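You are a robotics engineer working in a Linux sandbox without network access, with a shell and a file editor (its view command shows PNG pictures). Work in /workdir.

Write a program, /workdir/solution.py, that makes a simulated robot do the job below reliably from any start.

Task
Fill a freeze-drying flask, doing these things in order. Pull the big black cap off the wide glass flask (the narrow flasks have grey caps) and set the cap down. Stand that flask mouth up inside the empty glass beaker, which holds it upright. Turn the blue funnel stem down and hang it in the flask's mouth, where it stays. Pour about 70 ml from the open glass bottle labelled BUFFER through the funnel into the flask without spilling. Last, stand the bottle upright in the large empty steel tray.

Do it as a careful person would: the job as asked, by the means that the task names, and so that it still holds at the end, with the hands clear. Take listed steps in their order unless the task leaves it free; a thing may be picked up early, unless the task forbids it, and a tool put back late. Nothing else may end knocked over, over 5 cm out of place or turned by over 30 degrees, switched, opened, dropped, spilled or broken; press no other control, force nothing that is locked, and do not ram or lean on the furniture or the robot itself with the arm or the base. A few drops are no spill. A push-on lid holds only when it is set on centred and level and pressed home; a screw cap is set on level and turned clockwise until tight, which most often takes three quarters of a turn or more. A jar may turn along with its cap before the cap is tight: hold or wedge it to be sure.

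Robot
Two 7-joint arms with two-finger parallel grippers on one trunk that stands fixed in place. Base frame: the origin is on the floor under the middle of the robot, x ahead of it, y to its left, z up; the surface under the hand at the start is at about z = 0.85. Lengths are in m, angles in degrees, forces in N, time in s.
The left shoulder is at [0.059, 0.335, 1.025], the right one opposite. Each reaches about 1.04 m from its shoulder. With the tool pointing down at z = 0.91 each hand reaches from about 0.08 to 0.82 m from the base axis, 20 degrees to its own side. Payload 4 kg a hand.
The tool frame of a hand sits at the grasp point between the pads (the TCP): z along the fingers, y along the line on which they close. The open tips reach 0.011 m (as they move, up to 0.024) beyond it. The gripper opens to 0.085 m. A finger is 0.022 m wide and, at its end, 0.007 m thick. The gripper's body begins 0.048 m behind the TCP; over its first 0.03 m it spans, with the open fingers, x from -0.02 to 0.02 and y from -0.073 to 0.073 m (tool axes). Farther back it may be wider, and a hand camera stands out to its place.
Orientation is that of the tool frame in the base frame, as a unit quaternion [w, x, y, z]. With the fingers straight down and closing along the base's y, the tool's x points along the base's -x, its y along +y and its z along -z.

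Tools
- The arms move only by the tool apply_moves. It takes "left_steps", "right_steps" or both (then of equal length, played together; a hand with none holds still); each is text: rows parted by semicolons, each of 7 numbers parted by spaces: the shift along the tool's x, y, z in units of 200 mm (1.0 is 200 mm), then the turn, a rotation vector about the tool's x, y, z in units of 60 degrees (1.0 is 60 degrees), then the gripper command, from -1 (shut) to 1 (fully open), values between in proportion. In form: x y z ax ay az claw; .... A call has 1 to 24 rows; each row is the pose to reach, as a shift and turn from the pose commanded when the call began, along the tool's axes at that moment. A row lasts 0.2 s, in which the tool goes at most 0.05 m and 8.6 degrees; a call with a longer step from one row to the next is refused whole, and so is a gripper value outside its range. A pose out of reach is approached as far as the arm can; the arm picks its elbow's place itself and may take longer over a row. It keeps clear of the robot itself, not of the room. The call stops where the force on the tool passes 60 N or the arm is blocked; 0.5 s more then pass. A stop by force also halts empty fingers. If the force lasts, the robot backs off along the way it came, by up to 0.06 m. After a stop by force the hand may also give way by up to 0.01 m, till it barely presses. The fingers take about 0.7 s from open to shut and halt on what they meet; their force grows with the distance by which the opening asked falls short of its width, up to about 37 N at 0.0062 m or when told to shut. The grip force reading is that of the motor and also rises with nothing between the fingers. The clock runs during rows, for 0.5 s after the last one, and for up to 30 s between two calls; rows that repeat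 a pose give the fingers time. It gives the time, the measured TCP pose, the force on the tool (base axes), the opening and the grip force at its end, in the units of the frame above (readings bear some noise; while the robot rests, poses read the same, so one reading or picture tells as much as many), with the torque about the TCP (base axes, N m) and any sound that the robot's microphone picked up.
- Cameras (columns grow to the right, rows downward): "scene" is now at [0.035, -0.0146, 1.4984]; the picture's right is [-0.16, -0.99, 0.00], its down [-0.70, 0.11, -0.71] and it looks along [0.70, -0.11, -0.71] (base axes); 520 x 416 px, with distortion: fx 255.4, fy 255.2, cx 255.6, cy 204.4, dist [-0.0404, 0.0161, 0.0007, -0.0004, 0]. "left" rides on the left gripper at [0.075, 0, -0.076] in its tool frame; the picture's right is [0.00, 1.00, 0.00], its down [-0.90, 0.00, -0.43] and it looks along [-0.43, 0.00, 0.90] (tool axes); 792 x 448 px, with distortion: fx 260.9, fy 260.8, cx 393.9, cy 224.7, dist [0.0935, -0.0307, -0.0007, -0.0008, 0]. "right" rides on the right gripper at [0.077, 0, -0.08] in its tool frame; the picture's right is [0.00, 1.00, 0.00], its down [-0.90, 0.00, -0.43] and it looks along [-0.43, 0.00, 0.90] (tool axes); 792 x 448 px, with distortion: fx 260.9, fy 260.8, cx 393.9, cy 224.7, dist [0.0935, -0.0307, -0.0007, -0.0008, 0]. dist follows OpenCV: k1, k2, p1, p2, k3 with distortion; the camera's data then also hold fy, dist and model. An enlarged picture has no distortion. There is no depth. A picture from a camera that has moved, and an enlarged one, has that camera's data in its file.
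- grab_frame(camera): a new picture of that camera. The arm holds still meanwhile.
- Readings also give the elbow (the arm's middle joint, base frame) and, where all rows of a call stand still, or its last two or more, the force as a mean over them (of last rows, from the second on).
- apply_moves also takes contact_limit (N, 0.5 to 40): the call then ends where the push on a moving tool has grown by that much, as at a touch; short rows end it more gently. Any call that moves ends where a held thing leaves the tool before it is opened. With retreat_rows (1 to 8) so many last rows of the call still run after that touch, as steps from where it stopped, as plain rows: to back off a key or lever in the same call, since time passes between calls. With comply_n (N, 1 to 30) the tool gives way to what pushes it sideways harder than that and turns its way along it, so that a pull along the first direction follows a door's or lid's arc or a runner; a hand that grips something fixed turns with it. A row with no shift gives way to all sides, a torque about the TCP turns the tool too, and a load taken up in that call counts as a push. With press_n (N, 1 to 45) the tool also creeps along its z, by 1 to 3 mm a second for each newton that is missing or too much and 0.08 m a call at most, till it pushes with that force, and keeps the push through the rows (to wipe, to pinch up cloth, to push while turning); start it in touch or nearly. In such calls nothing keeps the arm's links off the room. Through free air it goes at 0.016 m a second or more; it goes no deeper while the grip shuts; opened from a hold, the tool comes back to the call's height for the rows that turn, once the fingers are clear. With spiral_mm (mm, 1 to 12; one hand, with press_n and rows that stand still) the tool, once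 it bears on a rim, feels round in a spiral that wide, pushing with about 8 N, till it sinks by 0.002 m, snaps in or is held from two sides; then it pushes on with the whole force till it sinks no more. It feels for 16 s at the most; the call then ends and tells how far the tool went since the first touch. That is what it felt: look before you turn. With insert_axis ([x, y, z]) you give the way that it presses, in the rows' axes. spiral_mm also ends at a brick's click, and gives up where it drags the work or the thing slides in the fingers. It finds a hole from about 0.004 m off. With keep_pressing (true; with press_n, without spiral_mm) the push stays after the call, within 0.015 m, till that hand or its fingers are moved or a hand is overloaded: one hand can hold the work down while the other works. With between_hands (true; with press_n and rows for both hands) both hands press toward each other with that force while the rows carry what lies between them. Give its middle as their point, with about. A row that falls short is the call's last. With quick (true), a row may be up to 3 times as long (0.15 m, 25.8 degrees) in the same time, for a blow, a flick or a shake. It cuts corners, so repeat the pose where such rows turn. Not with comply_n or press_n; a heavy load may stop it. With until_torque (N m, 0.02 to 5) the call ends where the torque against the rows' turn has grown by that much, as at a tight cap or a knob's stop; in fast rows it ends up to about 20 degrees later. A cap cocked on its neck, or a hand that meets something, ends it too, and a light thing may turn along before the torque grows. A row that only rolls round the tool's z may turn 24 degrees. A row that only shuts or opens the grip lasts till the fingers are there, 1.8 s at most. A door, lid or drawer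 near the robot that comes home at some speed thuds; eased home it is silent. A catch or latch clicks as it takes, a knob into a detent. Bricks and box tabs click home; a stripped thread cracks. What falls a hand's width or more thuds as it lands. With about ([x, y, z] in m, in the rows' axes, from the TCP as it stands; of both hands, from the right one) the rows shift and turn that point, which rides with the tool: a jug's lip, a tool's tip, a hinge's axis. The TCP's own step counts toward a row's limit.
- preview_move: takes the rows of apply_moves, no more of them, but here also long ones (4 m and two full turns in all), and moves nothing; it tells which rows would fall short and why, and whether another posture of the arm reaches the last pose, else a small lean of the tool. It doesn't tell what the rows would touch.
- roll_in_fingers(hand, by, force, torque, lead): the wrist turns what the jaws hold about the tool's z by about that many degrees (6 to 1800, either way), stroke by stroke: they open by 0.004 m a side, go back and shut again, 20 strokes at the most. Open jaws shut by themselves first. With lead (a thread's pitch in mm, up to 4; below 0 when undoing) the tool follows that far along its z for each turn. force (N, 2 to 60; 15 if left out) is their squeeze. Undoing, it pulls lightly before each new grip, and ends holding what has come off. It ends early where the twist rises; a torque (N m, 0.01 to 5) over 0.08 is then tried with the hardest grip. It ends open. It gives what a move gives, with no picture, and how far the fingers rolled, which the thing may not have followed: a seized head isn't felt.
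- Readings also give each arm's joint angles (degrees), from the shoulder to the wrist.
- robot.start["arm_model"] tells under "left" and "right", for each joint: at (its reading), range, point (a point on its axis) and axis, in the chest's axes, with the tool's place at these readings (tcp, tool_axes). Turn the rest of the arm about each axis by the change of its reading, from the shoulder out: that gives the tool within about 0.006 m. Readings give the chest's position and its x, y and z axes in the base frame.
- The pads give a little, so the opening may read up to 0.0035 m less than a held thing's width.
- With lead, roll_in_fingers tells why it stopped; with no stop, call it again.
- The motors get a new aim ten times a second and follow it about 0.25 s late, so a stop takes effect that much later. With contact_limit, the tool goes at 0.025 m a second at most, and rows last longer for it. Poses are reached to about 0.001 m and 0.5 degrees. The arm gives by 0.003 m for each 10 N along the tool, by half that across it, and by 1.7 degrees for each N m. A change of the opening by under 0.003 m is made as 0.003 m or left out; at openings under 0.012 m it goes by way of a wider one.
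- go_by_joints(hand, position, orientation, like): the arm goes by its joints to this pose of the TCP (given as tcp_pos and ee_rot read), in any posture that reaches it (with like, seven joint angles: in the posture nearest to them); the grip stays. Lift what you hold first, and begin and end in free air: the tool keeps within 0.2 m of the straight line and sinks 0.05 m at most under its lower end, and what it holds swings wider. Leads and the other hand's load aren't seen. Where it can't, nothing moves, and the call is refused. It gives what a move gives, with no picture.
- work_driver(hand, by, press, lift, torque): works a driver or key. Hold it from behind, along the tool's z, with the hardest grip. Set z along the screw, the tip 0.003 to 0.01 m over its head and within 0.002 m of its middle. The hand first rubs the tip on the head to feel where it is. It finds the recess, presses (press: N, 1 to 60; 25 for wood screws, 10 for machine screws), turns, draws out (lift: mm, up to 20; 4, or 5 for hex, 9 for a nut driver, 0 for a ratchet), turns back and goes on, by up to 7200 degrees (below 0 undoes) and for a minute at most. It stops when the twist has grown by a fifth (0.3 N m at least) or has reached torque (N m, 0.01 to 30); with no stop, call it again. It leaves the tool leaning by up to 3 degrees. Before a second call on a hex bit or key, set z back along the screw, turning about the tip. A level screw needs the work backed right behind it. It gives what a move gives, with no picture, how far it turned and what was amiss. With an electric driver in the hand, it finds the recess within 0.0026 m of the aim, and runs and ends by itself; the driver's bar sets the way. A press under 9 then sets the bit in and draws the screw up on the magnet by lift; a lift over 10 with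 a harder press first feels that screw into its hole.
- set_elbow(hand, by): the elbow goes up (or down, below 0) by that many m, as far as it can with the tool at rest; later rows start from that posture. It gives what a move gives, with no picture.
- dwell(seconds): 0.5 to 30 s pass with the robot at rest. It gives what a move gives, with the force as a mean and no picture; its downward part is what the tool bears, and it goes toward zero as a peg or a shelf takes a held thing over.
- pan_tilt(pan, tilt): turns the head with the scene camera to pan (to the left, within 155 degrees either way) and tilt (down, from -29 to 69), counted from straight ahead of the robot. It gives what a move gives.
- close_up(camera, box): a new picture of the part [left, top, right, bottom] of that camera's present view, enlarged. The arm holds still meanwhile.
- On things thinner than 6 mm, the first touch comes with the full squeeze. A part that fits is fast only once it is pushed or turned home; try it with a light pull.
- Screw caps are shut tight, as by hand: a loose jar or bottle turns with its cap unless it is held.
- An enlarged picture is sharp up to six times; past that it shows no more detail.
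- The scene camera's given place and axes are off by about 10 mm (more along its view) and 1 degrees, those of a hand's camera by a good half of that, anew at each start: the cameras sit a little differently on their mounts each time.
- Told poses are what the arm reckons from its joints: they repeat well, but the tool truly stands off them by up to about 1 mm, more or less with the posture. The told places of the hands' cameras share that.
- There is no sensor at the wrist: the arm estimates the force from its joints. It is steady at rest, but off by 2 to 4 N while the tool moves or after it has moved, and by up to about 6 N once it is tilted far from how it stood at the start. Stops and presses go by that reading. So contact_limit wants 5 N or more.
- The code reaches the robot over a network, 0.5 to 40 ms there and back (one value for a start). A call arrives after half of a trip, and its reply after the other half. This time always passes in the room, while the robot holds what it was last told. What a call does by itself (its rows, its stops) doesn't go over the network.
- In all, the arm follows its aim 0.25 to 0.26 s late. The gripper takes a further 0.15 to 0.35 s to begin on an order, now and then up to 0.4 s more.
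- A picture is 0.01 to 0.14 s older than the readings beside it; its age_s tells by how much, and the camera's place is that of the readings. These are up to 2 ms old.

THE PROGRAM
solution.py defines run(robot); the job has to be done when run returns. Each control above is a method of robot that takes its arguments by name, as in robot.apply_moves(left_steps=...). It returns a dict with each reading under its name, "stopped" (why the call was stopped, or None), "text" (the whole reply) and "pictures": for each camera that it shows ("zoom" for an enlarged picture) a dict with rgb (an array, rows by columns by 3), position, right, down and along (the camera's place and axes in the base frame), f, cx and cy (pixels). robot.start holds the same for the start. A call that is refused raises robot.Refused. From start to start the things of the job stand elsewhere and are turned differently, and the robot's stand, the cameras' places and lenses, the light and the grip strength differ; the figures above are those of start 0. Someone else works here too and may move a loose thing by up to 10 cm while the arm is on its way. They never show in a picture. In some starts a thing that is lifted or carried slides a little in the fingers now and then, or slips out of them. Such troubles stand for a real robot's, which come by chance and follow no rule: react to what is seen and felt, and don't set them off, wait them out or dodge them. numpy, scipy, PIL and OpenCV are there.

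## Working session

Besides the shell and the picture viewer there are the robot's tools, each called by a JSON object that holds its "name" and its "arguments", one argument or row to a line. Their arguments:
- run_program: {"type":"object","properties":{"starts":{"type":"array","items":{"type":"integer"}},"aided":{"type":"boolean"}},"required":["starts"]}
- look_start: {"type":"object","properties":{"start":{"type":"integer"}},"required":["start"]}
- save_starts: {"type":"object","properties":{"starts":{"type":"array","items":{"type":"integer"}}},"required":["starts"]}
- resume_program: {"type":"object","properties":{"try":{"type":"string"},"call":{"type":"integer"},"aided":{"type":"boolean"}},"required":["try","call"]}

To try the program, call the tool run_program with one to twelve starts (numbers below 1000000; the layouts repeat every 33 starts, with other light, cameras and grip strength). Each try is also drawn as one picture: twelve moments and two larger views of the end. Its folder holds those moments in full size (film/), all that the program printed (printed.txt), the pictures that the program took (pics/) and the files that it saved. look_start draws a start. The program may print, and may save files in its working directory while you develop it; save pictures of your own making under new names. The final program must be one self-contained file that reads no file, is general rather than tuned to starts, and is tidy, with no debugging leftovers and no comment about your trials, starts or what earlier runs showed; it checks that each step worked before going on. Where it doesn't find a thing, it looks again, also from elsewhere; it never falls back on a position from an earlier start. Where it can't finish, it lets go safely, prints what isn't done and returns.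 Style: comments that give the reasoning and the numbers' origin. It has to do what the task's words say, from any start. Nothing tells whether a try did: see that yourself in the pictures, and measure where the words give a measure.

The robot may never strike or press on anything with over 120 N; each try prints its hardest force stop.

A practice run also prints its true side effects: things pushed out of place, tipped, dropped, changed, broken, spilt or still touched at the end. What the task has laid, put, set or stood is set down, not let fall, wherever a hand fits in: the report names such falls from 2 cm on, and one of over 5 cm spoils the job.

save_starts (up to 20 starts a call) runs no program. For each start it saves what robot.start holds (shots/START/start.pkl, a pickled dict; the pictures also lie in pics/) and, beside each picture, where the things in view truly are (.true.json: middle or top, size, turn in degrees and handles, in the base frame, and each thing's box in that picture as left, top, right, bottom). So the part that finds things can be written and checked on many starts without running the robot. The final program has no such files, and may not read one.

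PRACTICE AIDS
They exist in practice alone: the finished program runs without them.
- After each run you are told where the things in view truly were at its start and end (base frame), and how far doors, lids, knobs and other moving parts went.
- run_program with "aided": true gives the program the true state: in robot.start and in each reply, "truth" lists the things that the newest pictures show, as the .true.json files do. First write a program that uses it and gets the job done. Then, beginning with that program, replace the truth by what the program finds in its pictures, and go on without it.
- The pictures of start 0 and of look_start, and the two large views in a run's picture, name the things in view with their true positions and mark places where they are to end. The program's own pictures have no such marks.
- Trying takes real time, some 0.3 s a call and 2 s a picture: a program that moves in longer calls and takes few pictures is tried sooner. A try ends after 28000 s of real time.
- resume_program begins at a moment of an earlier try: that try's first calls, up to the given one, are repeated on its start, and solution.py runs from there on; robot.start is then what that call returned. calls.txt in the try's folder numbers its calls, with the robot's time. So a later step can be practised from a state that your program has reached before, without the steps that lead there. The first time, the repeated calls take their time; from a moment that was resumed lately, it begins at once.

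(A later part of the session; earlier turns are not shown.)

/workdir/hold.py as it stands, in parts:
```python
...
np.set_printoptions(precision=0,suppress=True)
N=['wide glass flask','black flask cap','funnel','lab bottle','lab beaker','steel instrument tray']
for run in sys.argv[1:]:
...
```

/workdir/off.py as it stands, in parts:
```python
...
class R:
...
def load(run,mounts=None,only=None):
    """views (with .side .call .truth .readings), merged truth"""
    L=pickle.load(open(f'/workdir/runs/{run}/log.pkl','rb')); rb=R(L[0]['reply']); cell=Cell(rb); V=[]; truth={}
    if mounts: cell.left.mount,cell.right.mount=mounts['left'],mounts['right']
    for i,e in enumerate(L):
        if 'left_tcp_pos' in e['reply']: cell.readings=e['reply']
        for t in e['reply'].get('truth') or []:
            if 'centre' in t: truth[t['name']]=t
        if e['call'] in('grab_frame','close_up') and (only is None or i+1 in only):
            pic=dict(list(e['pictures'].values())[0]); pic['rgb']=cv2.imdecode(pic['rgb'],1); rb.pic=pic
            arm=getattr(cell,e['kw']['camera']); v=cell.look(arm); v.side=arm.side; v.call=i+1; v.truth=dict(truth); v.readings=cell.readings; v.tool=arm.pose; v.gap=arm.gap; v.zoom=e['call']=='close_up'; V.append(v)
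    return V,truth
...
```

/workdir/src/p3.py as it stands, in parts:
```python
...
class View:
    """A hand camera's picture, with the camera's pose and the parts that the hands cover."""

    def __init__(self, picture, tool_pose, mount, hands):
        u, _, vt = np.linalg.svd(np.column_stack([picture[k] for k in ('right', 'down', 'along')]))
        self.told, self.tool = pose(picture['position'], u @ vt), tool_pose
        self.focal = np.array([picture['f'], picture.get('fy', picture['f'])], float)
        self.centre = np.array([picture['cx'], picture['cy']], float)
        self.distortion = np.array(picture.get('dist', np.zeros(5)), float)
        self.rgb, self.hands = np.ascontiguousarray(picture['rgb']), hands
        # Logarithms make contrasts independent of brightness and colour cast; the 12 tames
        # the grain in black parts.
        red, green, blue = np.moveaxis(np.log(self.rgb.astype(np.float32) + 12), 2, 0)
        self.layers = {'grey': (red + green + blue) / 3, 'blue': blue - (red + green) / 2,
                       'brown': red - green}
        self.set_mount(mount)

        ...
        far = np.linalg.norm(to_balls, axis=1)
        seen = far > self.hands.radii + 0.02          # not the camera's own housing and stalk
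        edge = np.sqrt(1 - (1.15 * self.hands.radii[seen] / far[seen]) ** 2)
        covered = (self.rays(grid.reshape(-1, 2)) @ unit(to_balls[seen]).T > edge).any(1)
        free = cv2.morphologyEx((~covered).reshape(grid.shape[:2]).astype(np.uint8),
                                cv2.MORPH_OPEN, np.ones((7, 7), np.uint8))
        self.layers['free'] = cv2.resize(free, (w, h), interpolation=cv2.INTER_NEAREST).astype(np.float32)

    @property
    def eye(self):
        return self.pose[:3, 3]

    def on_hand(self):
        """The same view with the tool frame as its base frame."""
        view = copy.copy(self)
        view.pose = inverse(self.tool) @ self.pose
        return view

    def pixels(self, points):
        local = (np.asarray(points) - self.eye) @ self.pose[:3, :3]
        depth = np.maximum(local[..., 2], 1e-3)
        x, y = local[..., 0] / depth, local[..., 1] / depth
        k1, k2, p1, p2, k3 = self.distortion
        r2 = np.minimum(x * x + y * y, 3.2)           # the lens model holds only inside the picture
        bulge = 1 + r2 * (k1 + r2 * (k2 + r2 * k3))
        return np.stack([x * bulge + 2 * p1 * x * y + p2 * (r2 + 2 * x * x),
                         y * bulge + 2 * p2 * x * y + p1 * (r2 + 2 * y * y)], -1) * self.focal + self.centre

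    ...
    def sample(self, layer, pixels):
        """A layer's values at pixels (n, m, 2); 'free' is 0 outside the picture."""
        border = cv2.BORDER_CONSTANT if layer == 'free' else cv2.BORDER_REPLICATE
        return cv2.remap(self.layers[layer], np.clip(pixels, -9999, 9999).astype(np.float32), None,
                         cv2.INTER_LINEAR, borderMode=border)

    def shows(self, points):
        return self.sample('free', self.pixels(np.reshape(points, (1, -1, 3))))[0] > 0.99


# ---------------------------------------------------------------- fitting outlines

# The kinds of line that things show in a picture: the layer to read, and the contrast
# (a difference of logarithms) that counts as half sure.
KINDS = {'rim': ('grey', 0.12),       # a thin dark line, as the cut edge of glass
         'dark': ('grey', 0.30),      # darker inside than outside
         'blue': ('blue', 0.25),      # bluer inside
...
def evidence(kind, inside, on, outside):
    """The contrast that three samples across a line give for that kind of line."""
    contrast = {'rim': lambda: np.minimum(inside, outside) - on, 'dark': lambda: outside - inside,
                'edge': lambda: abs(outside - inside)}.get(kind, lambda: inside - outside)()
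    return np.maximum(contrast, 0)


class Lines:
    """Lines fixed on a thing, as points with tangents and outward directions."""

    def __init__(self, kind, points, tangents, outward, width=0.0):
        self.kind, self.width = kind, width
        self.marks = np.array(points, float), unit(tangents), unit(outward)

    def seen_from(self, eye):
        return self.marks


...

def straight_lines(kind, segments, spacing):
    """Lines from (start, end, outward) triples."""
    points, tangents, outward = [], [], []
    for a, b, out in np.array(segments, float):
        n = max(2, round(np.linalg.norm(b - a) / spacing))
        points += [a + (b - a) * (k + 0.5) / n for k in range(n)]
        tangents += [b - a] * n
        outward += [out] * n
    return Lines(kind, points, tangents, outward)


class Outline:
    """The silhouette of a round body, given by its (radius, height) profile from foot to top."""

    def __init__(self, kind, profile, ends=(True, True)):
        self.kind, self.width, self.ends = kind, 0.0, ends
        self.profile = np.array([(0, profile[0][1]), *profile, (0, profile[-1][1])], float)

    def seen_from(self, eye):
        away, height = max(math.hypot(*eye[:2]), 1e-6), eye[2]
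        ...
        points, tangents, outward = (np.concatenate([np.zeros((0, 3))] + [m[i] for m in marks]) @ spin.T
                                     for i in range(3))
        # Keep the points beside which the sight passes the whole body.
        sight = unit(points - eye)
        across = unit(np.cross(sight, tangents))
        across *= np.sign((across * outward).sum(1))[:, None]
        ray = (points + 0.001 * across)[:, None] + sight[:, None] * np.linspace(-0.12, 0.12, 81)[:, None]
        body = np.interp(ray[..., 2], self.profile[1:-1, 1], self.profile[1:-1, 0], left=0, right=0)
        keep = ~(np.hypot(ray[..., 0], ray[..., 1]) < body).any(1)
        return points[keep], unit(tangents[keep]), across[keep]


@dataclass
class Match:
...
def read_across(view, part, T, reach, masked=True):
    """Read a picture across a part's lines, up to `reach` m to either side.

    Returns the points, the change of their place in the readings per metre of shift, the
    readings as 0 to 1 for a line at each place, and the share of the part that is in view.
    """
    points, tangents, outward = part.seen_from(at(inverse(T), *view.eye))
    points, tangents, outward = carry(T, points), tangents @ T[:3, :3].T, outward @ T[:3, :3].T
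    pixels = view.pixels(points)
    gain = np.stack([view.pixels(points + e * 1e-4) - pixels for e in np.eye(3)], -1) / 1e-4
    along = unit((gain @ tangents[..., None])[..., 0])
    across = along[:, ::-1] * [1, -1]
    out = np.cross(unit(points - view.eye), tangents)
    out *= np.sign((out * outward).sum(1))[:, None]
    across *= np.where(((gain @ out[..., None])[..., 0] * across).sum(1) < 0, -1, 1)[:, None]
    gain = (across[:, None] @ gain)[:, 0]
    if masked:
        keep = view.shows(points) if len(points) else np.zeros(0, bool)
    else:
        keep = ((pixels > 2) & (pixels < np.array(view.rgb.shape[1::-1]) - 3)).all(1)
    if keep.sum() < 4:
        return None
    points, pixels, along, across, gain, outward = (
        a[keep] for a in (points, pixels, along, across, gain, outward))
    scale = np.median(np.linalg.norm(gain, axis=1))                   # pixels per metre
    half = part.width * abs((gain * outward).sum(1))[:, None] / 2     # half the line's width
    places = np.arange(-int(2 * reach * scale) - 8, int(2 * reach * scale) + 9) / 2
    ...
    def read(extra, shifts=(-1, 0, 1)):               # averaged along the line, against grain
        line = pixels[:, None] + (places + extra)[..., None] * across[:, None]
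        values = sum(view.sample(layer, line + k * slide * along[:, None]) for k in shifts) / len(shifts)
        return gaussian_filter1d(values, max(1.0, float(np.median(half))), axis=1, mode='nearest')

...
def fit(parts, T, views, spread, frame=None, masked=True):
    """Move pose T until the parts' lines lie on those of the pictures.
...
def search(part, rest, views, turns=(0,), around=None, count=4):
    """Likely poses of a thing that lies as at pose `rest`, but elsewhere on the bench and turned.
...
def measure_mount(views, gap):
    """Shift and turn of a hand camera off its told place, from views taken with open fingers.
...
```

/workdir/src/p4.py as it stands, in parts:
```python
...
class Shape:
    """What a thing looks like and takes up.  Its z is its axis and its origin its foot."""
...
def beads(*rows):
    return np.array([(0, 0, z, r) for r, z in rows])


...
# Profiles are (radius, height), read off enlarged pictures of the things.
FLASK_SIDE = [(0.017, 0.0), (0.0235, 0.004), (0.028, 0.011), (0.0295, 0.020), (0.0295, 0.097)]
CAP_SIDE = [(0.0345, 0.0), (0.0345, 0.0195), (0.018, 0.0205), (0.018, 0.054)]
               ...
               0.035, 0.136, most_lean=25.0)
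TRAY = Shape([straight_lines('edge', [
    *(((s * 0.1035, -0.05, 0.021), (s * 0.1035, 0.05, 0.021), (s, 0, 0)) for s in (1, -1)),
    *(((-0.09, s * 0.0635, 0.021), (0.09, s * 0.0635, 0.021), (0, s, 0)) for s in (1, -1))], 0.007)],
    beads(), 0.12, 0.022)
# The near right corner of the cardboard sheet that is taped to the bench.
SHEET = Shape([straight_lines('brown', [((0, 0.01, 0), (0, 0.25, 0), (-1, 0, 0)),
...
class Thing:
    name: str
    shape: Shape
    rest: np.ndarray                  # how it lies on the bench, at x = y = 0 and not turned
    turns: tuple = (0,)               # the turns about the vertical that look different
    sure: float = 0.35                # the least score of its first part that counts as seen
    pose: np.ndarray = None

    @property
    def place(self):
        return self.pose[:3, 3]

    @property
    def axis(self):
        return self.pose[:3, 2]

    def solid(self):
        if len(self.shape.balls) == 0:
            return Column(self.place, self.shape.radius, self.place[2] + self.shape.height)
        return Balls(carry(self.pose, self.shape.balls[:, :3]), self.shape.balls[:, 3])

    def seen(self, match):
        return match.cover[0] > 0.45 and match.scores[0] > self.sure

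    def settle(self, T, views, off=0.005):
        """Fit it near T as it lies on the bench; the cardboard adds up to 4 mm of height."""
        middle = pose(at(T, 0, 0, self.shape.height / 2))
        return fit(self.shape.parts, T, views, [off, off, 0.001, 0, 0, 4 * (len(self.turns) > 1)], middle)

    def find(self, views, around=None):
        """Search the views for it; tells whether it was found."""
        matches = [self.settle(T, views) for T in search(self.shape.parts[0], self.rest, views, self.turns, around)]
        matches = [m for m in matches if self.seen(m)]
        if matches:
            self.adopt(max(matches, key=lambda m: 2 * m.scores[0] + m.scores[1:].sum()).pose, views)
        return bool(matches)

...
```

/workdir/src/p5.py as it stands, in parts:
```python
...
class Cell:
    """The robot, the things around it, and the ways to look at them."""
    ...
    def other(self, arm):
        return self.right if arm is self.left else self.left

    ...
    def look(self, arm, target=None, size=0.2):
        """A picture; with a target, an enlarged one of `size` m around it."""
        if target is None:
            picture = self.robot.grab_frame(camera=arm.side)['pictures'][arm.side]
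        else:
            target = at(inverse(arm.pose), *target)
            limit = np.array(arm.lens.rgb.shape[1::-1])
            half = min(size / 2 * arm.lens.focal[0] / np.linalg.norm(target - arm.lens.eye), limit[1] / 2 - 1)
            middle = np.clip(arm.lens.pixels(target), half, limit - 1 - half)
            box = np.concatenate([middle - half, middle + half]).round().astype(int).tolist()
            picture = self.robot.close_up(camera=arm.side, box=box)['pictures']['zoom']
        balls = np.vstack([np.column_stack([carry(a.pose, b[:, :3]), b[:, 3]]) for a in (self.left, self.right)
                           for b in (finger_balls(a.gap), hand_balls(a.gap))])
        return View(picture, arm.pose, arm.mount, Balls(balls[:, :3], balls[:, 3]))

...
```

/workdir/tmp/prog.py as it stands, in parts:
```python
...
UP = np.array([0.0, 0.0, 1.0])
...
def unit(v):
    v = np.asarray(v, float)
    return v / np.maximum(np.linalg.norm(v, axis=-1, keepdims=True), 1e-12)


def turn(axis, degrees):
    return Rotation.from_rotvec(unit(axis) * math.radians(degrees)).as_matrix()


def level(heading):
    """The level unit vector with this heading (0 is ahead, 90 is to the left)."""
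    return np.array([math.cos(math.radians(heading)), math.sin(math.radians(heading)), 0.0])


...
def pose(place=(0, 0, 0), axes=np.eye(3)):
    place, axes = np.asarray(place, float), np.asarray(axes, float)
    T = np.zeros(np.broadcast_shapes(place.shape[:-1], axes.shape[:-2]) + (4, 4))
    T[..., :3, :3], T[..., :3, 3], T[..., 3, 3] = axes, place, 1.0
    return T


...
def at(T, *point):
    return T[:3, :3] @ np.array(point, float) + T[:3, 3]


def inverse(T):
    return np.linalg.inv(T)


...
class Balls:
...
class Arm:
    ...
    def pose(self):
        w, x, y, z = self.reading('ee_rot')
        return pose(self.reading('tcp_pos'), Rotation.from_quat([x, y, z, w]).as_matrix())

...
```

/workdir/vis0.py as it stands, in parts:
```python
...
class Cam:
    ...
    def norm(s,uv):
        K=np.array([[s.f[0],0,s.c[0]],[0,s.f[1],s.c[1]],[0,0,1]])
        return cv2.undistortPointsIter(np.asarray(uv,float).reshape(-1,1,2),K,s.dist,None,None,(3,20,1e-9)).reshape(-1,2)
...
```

View /workdir/tmp/s.png

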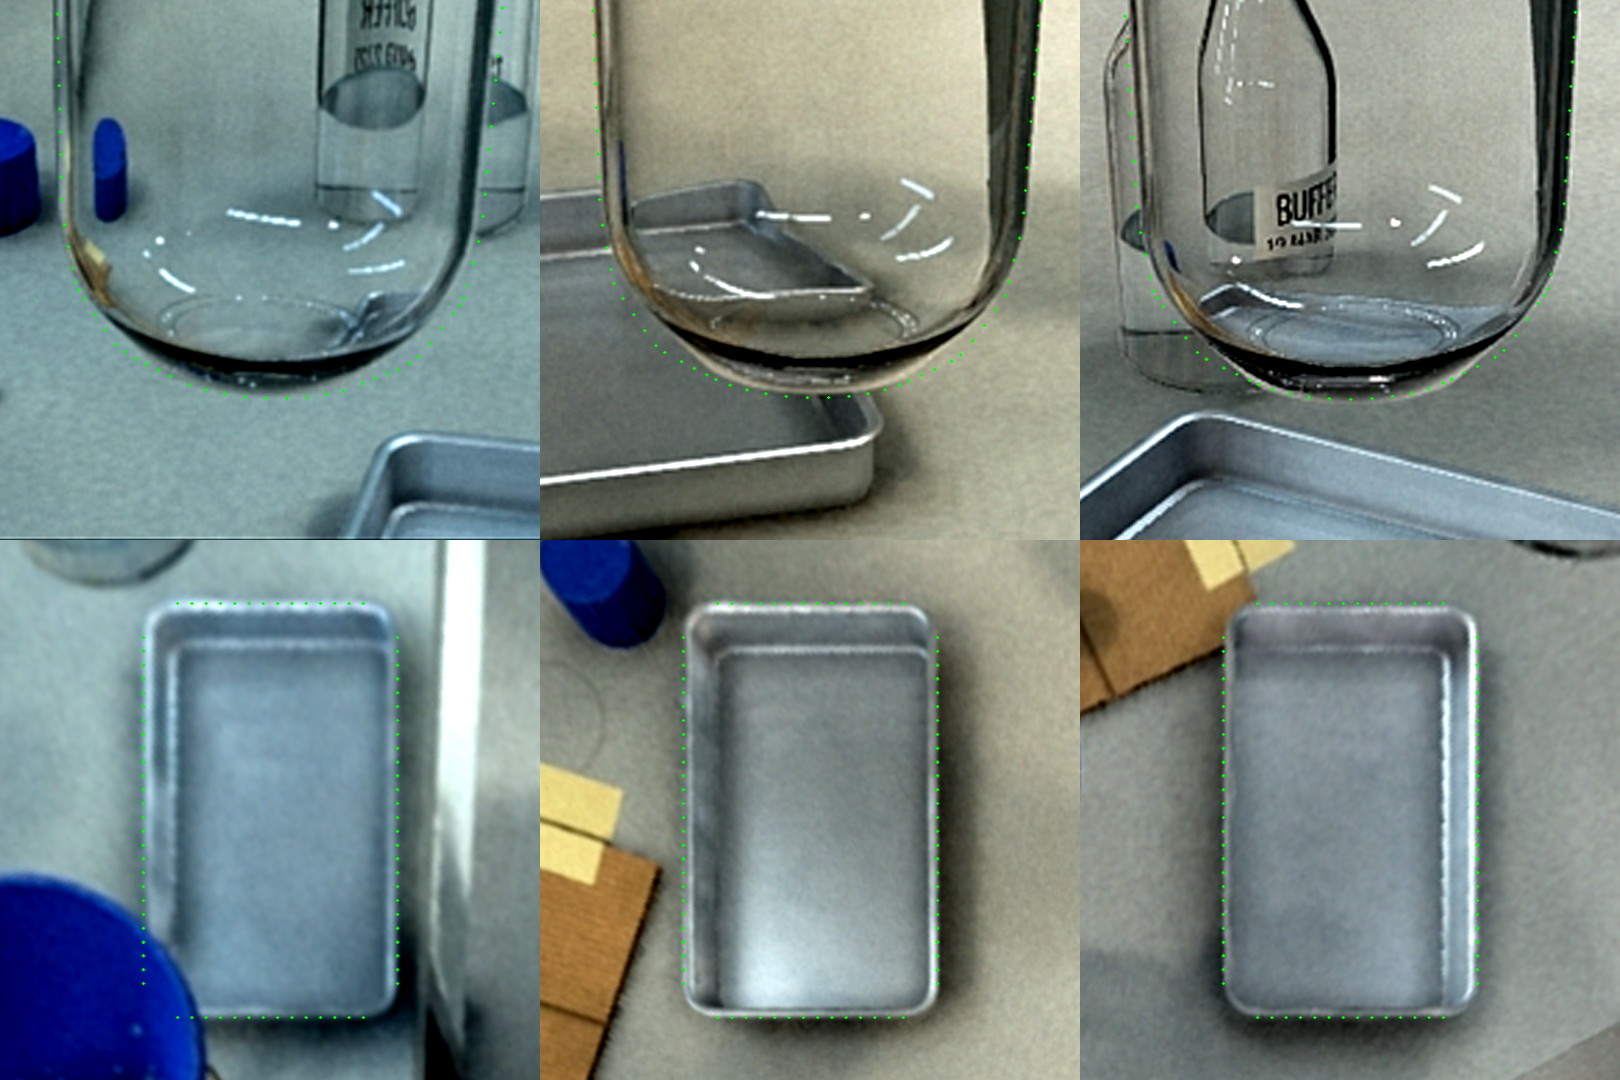

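```bash
cd /workdir && cp -r src tmp/src_v1 && python - <<'E'
def sub(f,old,new,cnt=1):
    s=open(f).read(); assert s.count(old)>=1,(f,old); open(f,'w').write(s.replace(old,new) if cnt==0 else s.replace(old,new,cnt))
def between(f,a,b,new):
    s=open(f).read(); i=s.index(a); j=s.index(b,i) if b else len(s); open(f,'w').write(s[:i]+new+s[j:])

# ---- p3
f='src/p3.py'
sub(f,'''    """A hand camera's picture, with the camera's pose and the parts that the hands cover."""

    def __init__(self, picture, tool_pose, mount, hands):''','''    """A hand camera's picture, with the camera's pose and all that may hide something in it.

    The black `hands` spoil any line that crosses them, even from behind.  The `screens` (Balls,
    by thing or arm) only hide what lies behind them.
    """

    def __init__(self, picture, tool_pose, mount, hands, screens):''')
sub(f,"self.rgb, self.hands = np.ascontiguousarray(picture['rgb']), hands","self.rgb, self.hands, self.screens = np.ascontiguousarray(picture['rgb']), hands, screens")
sub(f,'''    def pixels(self, points):''','''    def of(self, thing):
        """The same view for looking at a thing, which must not count as hiding itself."""
        view = copy.copy(self)
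        view.screens = {owner: balls for owner, balls in self.screens.items() if owner is not thing}
        return view

    def pixels(self, points):''')
between(f,"    def shows(self, points):","\n\n# ---------------------------------------------------------------- fitting",'''    def shows(self, points):
        shown = self.sample('free', self.pixels(points[None]))[0] > 0.99
        sights = points - self.eye
        for balls in self.screens.values():
            middles = balls.middles - self.eye
            along = unit(sights) @ middles.T
            before = (0 < along) & (along < np.linalg.norm(sights, axis=1)[:, None])
            shown &= ~(before & ((middles ** 2).sum(1) - along ** 2 < balls.radii ** 2)).any(1)
        return shown
''')
sub(f,"""         'dark': ('grey', 0.30), ""","""         'shine': ('grey', 0.08),     # a thin bright line, as a rolled steel edge
         'dark': ('grey', 0.30), """)
between(f,"    contrast = {'rim': lambda","\n\nclass Lines",'''    if kind == 'rim':
        return np.maximum(np.minimum(inside, outside) - on, 0)
    if kind == 'shine':
        return np.maximum(on - np.maximum(inside, outside), 0)
    if kind == 'edge':
        return abs(inside - outside)
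    return np.maximum(outside - inside if kind == 'dark' else inside - outside, 0)
''')
sub(f,'''class Outline:''','''def rounded_oblong(kind, half_sizes, corner, z, width):
    ways = np.arange(0, 360, 30)
    segments = []
    for a, b in zip(ways, ways + 30):                 # three chords make a corner
        middle = np.sign(level(a + 15)) * [half_sizes[0] - corner, half_sizes[1] - corner, 0] + UP * z
        segments.append((middle + corner * level(a), middle + corner * level(b), level(a + 15)))
    segments += [(segments[k - 1][1], segments[k][0], level(ways[k])) for k in (0, 3, 6, 9)]
    return straight_lines(kind, segments, 0.007, width)


class Outline:''')
sub(f,"def straight_lines(kind, segments, spacing):","def straight_lines(kind, segments, spacing, width=0.0):")
sub(f,"    return Lines(kind, points, tangents, outward)\n","    return Lines(kind, points, tangents, outward, width)\n")
sub(f,'''        keep = ~(np.hypot(ray[..., 0], ray[..., 1]) < body).any(1)
''','''        keep = ~(np.hypot(ray[..., 0], ray[..., 1]) < body).any(1)
        if self.kind == 'edge':       # seen end on, a glass wall is lost behind cap, rim and shoulder
            keep &= abs(sight[:, 2]) < 0.92
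''')
sub(f,"        keep = view.shows(points) if len(points) else np.zeros(0, bool)\n","        keep = view.shows(points)\n")
sub(f,"    points, tangents, outward = part.seen_from(at(inverse(T), *view.eye))\n","    points, tangents, outward = part.seen_from(at(inverse(T), *view.eye))\n    if len(points) < 4:\n        return None\n")

# ---- p4
f='src/p4.py'
sub(f,"FLASK_SIDE = [(0.017, 0.0), (0.0235, 0.004), (0.028, 0.011), (0.0295, 0.020), (0.0295, 0.097)]","FLASK_SIDE = [(0.015, 0.0), (0.021, 0.0035), (0.0255, 0.0095), (0.0285, 0.017), (0.0295, 0.025), (0.0295, 0.097)]")
between(f,"TRAY = Shape(","# The near right","""TRAY = Shape([rounded_oblong('shine', (0.102, 0.062), 0.016, 0.021, 0.002),
              rounded_oblong('edge', (0.1035, 0.0635), 0.0175, 0.021, 0.0)], beads(), 0.12, 0.022)
""")
sub(f,'''    pose: np.ndarray = None
''','''    pose: np.ndarray = None
    base: 'Thing' = None              # what it stands or hangs in
''')
sub(f,'''    def settle(self, T, views, off=0.005):
        """Fit it near T as it lies on the bench; the cardboard adds up to 4 mm of height."""
        middle = pose(at(T, 0, 0, self.shape.height / 2))
        return fit(self.shape.parts, T, views, [off, off, 0.001, 0, 0, 4 * (len(self.turns) > 1)], middle)
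''','''    def fit(self, T, views, spread, frame=None):
        return fit(self.shape.parts, T, [view.of(self) for view in views], spread, frame)

    def settle(self, T, views):
        """Fit it near T as it lies on the bench; the cardboard adds up to 4 mm of height."""
        middle = pose(at(T, 0, 0, self.shape.height / 2))
        return self.fit(T, views, [0.005, 0.005, 0.001, 0, 0, 4 * (len(self.turns) > 1)], middle)
''')
sub(f,'''    def solid(self):''','''    @property
    def middle(self):
        return at(self.pose, 0, 0, self.shape.height / 2)

    def solid(self):''')
sub(f,'''    def find(self, views, around=None):
        """Search the views for it; tells whether it was found."""
        matches = [self.settle(T, views) for T in search(self.shape.parts[0], self.rest, views, self.turns, around)]
        matches = [m for m in matches if self.seen(m)]
''','''    def find(self, views, around=None, margin=0.0):
        """Search the views for it; tells whether it was found, with its score that much over the least."""
        matches = [self.settle(T, views) for T in search(self.shape.parts[0], self.rest, views, self.turns, around)]
        matches = [m for m in matches if self.seen(m) and m.scores[0] > self.sure + margin]
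''')
# ---- p5 look
f='src/p5.py'
sub(f,'''        return View(picture, arm.pose, arm.mount, Balls(balls[:, :3], balls[:, 3]))''','''        screens = {t: t.solid() for t in self.things if t.pose is not None and len(t.shape.balls)}
        screens[self.other(arm)] = self.other(arm).solid()
        return View(picture, arm.pose, arm.mount, Balls(balls[:, :3], balls[:, 3]), screens)''')
E
cat > t_tray.py <<'E'
from off import *
import copy
for run in sys.argv[1:]:
    L=pickle.load(open(f'runs/{run}/log.pkl','rb')); F=[f for f in L[0].get('fits',[]) if f['name']=='TRAY']
    if F: M=[e['mounts'] for e in L if 'mounts' in e][-1]; V,T=load(run,M,sorted({c for f in F for c in f['views']})); V=[v for v in V if v.side=='left']; sets=[[v] for v in V]
    else:
        V,T=load(run)
        for side in('left','right'):
            vs=[v for v in V if v.side==side][:6]; measure_mount(vs,vs[0].gap)
        V=[v for v in V if v.side=='left'][:6]+[v for v in V if v.side=='right'][:6]; sets=[V,V[:6],V[6:]]
    t=T['steel instrument tray']; T0=pose([*t['centre'][:2],.85],turn(UP,t['yaw'])); th=Cell(R({})).tray
    for vs in sets:
        m=th.settle(T0,vs); out=[]
        for p in TRAY.parts:
            C=[th.settle(c,vs) for c in search(p,th.rest,vs,th.turns,None if len(vs)>1 else T0[:3,3])]
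            ok=[np.linalg.norm((c.pose-T0)[:2,3])<.006 for c in C]; bad=[c.scores.round(2).tolist() for c,o in zip(C,ok) if not o]
            out.append(f"rank {ok.index(True) if any(ok) else '-'} false {max(bad) if bad else ''}")
        print(run,[v.call for v in vs][:1],m.scores.round(2),m.cover.round(1)[0],((m.pose-T0)[:3,3]*1000).round(1),*out)
E
python t_tray.py 014_start{0,1,2} 012_start0 011_start{1..5}
```

```text
014_start0 [213] [0.41 0.51] 1.0 [ 0.1  0.3 -0.1] rank 0 false [0.34, 0.45] rank 1 false [0.02, 0.31]
014_start0 [215] [0.26 0.43] 0.8 [-0.2  0.9 -0.2] rank - false [0.19, 0.25] rank - false [0.1, 0.34]
014_start0 [227] [0.54 0.68] 1.0 [-0.8 -0.3  0.2] rank 0 false [0.24, 0.43] rank 0 false [0.26, 0.49]
014_start0 [229] [0.42 0.61] 1.0 [-0.9 -0.2 -0.2] rank 0 false [0.25, 0.37] rank 0 false [0.18, 0.43]
014_start0 [238] [0.41 0.5 ] 1.0 [ 0.4 -0.4 -0. ] rank 0 false [0.33, 0.45] rank 1 false [0.11, 0.47]
014_start0 [240] [0.32 0.45] 0.8 [-0. -0.  0.] rank 3 false [0.21, 0.24] rank - false [0.08, 0.21]
014_start0 [251] [0.47 0.7 ] 1.0 [-1.   0.1  0.2] rank 0 false [0.29, 0.5] rank 0 false [0.17, 0.52]
014_start0 [253] [0.37 0.68] 0.8 [-1.   0.3 -0. ] rank 0 false [0.3, 0.43] rank 0 false [0.18, 0.42]
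014_start0 [264] [0.44 0.55] 1.0 [-0.5 -0.7 -0. ] rank 0 false [0.35, 0.46] rank 1 false [0.1, 0.36]
014_start0 [266] [0.27 0.44] 0.8 [ 0.2  0.2 -0. ] rank - false [0.14, 0.23] rank - false [0.11, 0.44]
014_start1 [208] [0.6  0.68] 1.0 [ 0.1  1.5 -0.3] rank 0 false [0.41, 0.47] rank 0 false [0.42, 0.47]
014_start1 [210] [0.43 0.54] 0.9 [ 0.8  2.  -0.3] rank 0 false [0.25, 0.35] rank 0 false [0.31, 0.37]
014_start2 [232] [0.55 0.7 ] 1.0 [-0.6  1.6 -0.7] rank 0 false [0.3, 0.31] rank 0 false [0.32, 0.56]
014_start2 [234] [0.47 0.57] 0.9 [ 0.2  1.8 -0.4] rank 0 false [0.25, 0.33] rank 0 false [0.22, 0.4]
012_start0 [3] [0.48 0.7 ] 6.6 [ 1.  -0.6  0.3] rank 0 false [0.16, 0.31] rank 0 false [0.09, 0.4]
012_start0 [3] [0.53 0.64] 4.1 [ 1.3 -1.7  0.1] rank 0 false [0.17, 0.25] rank 0 false [0.34, 0.52]
012_start0 [18] [0.54 0.78] 2.5 [0.1 1.  1.4] rank 0 false [0.21, 0.28] rank 0 false [0.29, 0.49]
011_start1 [3] [0.47 0.64] 5.0 [-0.1  1.2 -0.4] rank 0 false [0.17, 0.3] rank 0 false [0.21, 0.37]
011_start1 [3] [0.48 0.55] 2.1 [ 0.2  1.8 -0.5] rank 0 false [0.19, 0.26] rank 1 false [0.24, 0.41]
011_start1 [17] [0.52 0.72] 3.0 [-1.2  0.5  0.2] rank 0 false [0.17, 0.28] rank 0 false [0.29, 0.5]
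011_start2 [3] [0.6  0.75] 4.6 [ 0.3  1.1 -0. ] rank 0 false [0.2, 0.28] rank 0 false [0.16, 0.38]
011_start2 [3] [0.61 0.71] 2.2 [-0.5  1.9 -0.3] rank 0 false [0.22, 0.28] rank 0 false [0.4, 0.54]
011_start2 [17] [0.66 0.78] 2.4 [ 0.5  0.8 -0.2] rank 0 false [0.21, 0.25] rank 0 false 
011_start3 [3] [0.59 0.7 ] 4.8 [ 1.5  0.3 -1.3] rank 0 false [0.21, 0.29] rank 0 false [0.27, 0.47]
011_start3 [3] [0.6  0.67] 2.5 [ 1.5  1.6 -0.4] rank 0 false [0.22, 0.28] rank 0 false [0.26, 0.46]
011_start3 [17] [0.62 0.73] 2.3 [ 1.3 -0.4  0.5] rank 0 false [0.25, 0.3] rank 0 false [0.23, 0.49]
011_start4 [3] [0.63 0.7 ] 5.0 [-1.9  1.2 -0.3] rank 0 false [0.19, 0.26] rank 0 false [0.17, 0.38]
011_start4 [3] [0.55 0.63] 2.2 [-1.4  1.2 -0.3] rank 0 false [0.2, 0.28] rank 0 false [0.43, 0.49]
011_start4 [17] [0.68 0.77] 2.8 [-2.3  1.1  0.4] rank 0 false [0.21, 0.28] rank 0 false [0.36, 0.53]
011_start5 [3] [0.56 0.69] 3.5 [-0.2  1.1 -0.7] rank 0 false [0.2, 0.26] rank 0 false [0.16, 0.38]
011_start5 [3] [0.52 0.66] 1.4 [-2.3  2.6  0.4] rank 0 false [0.2, 0.26] rank 2 false [0.25, 0.38]
011_start5 [17] [0.64 0.72] 2.1 [ 0.4  0.9 -0.2] rank 0 false [0.2, 0.31] rank 0 false [0.17, 0.34]
```

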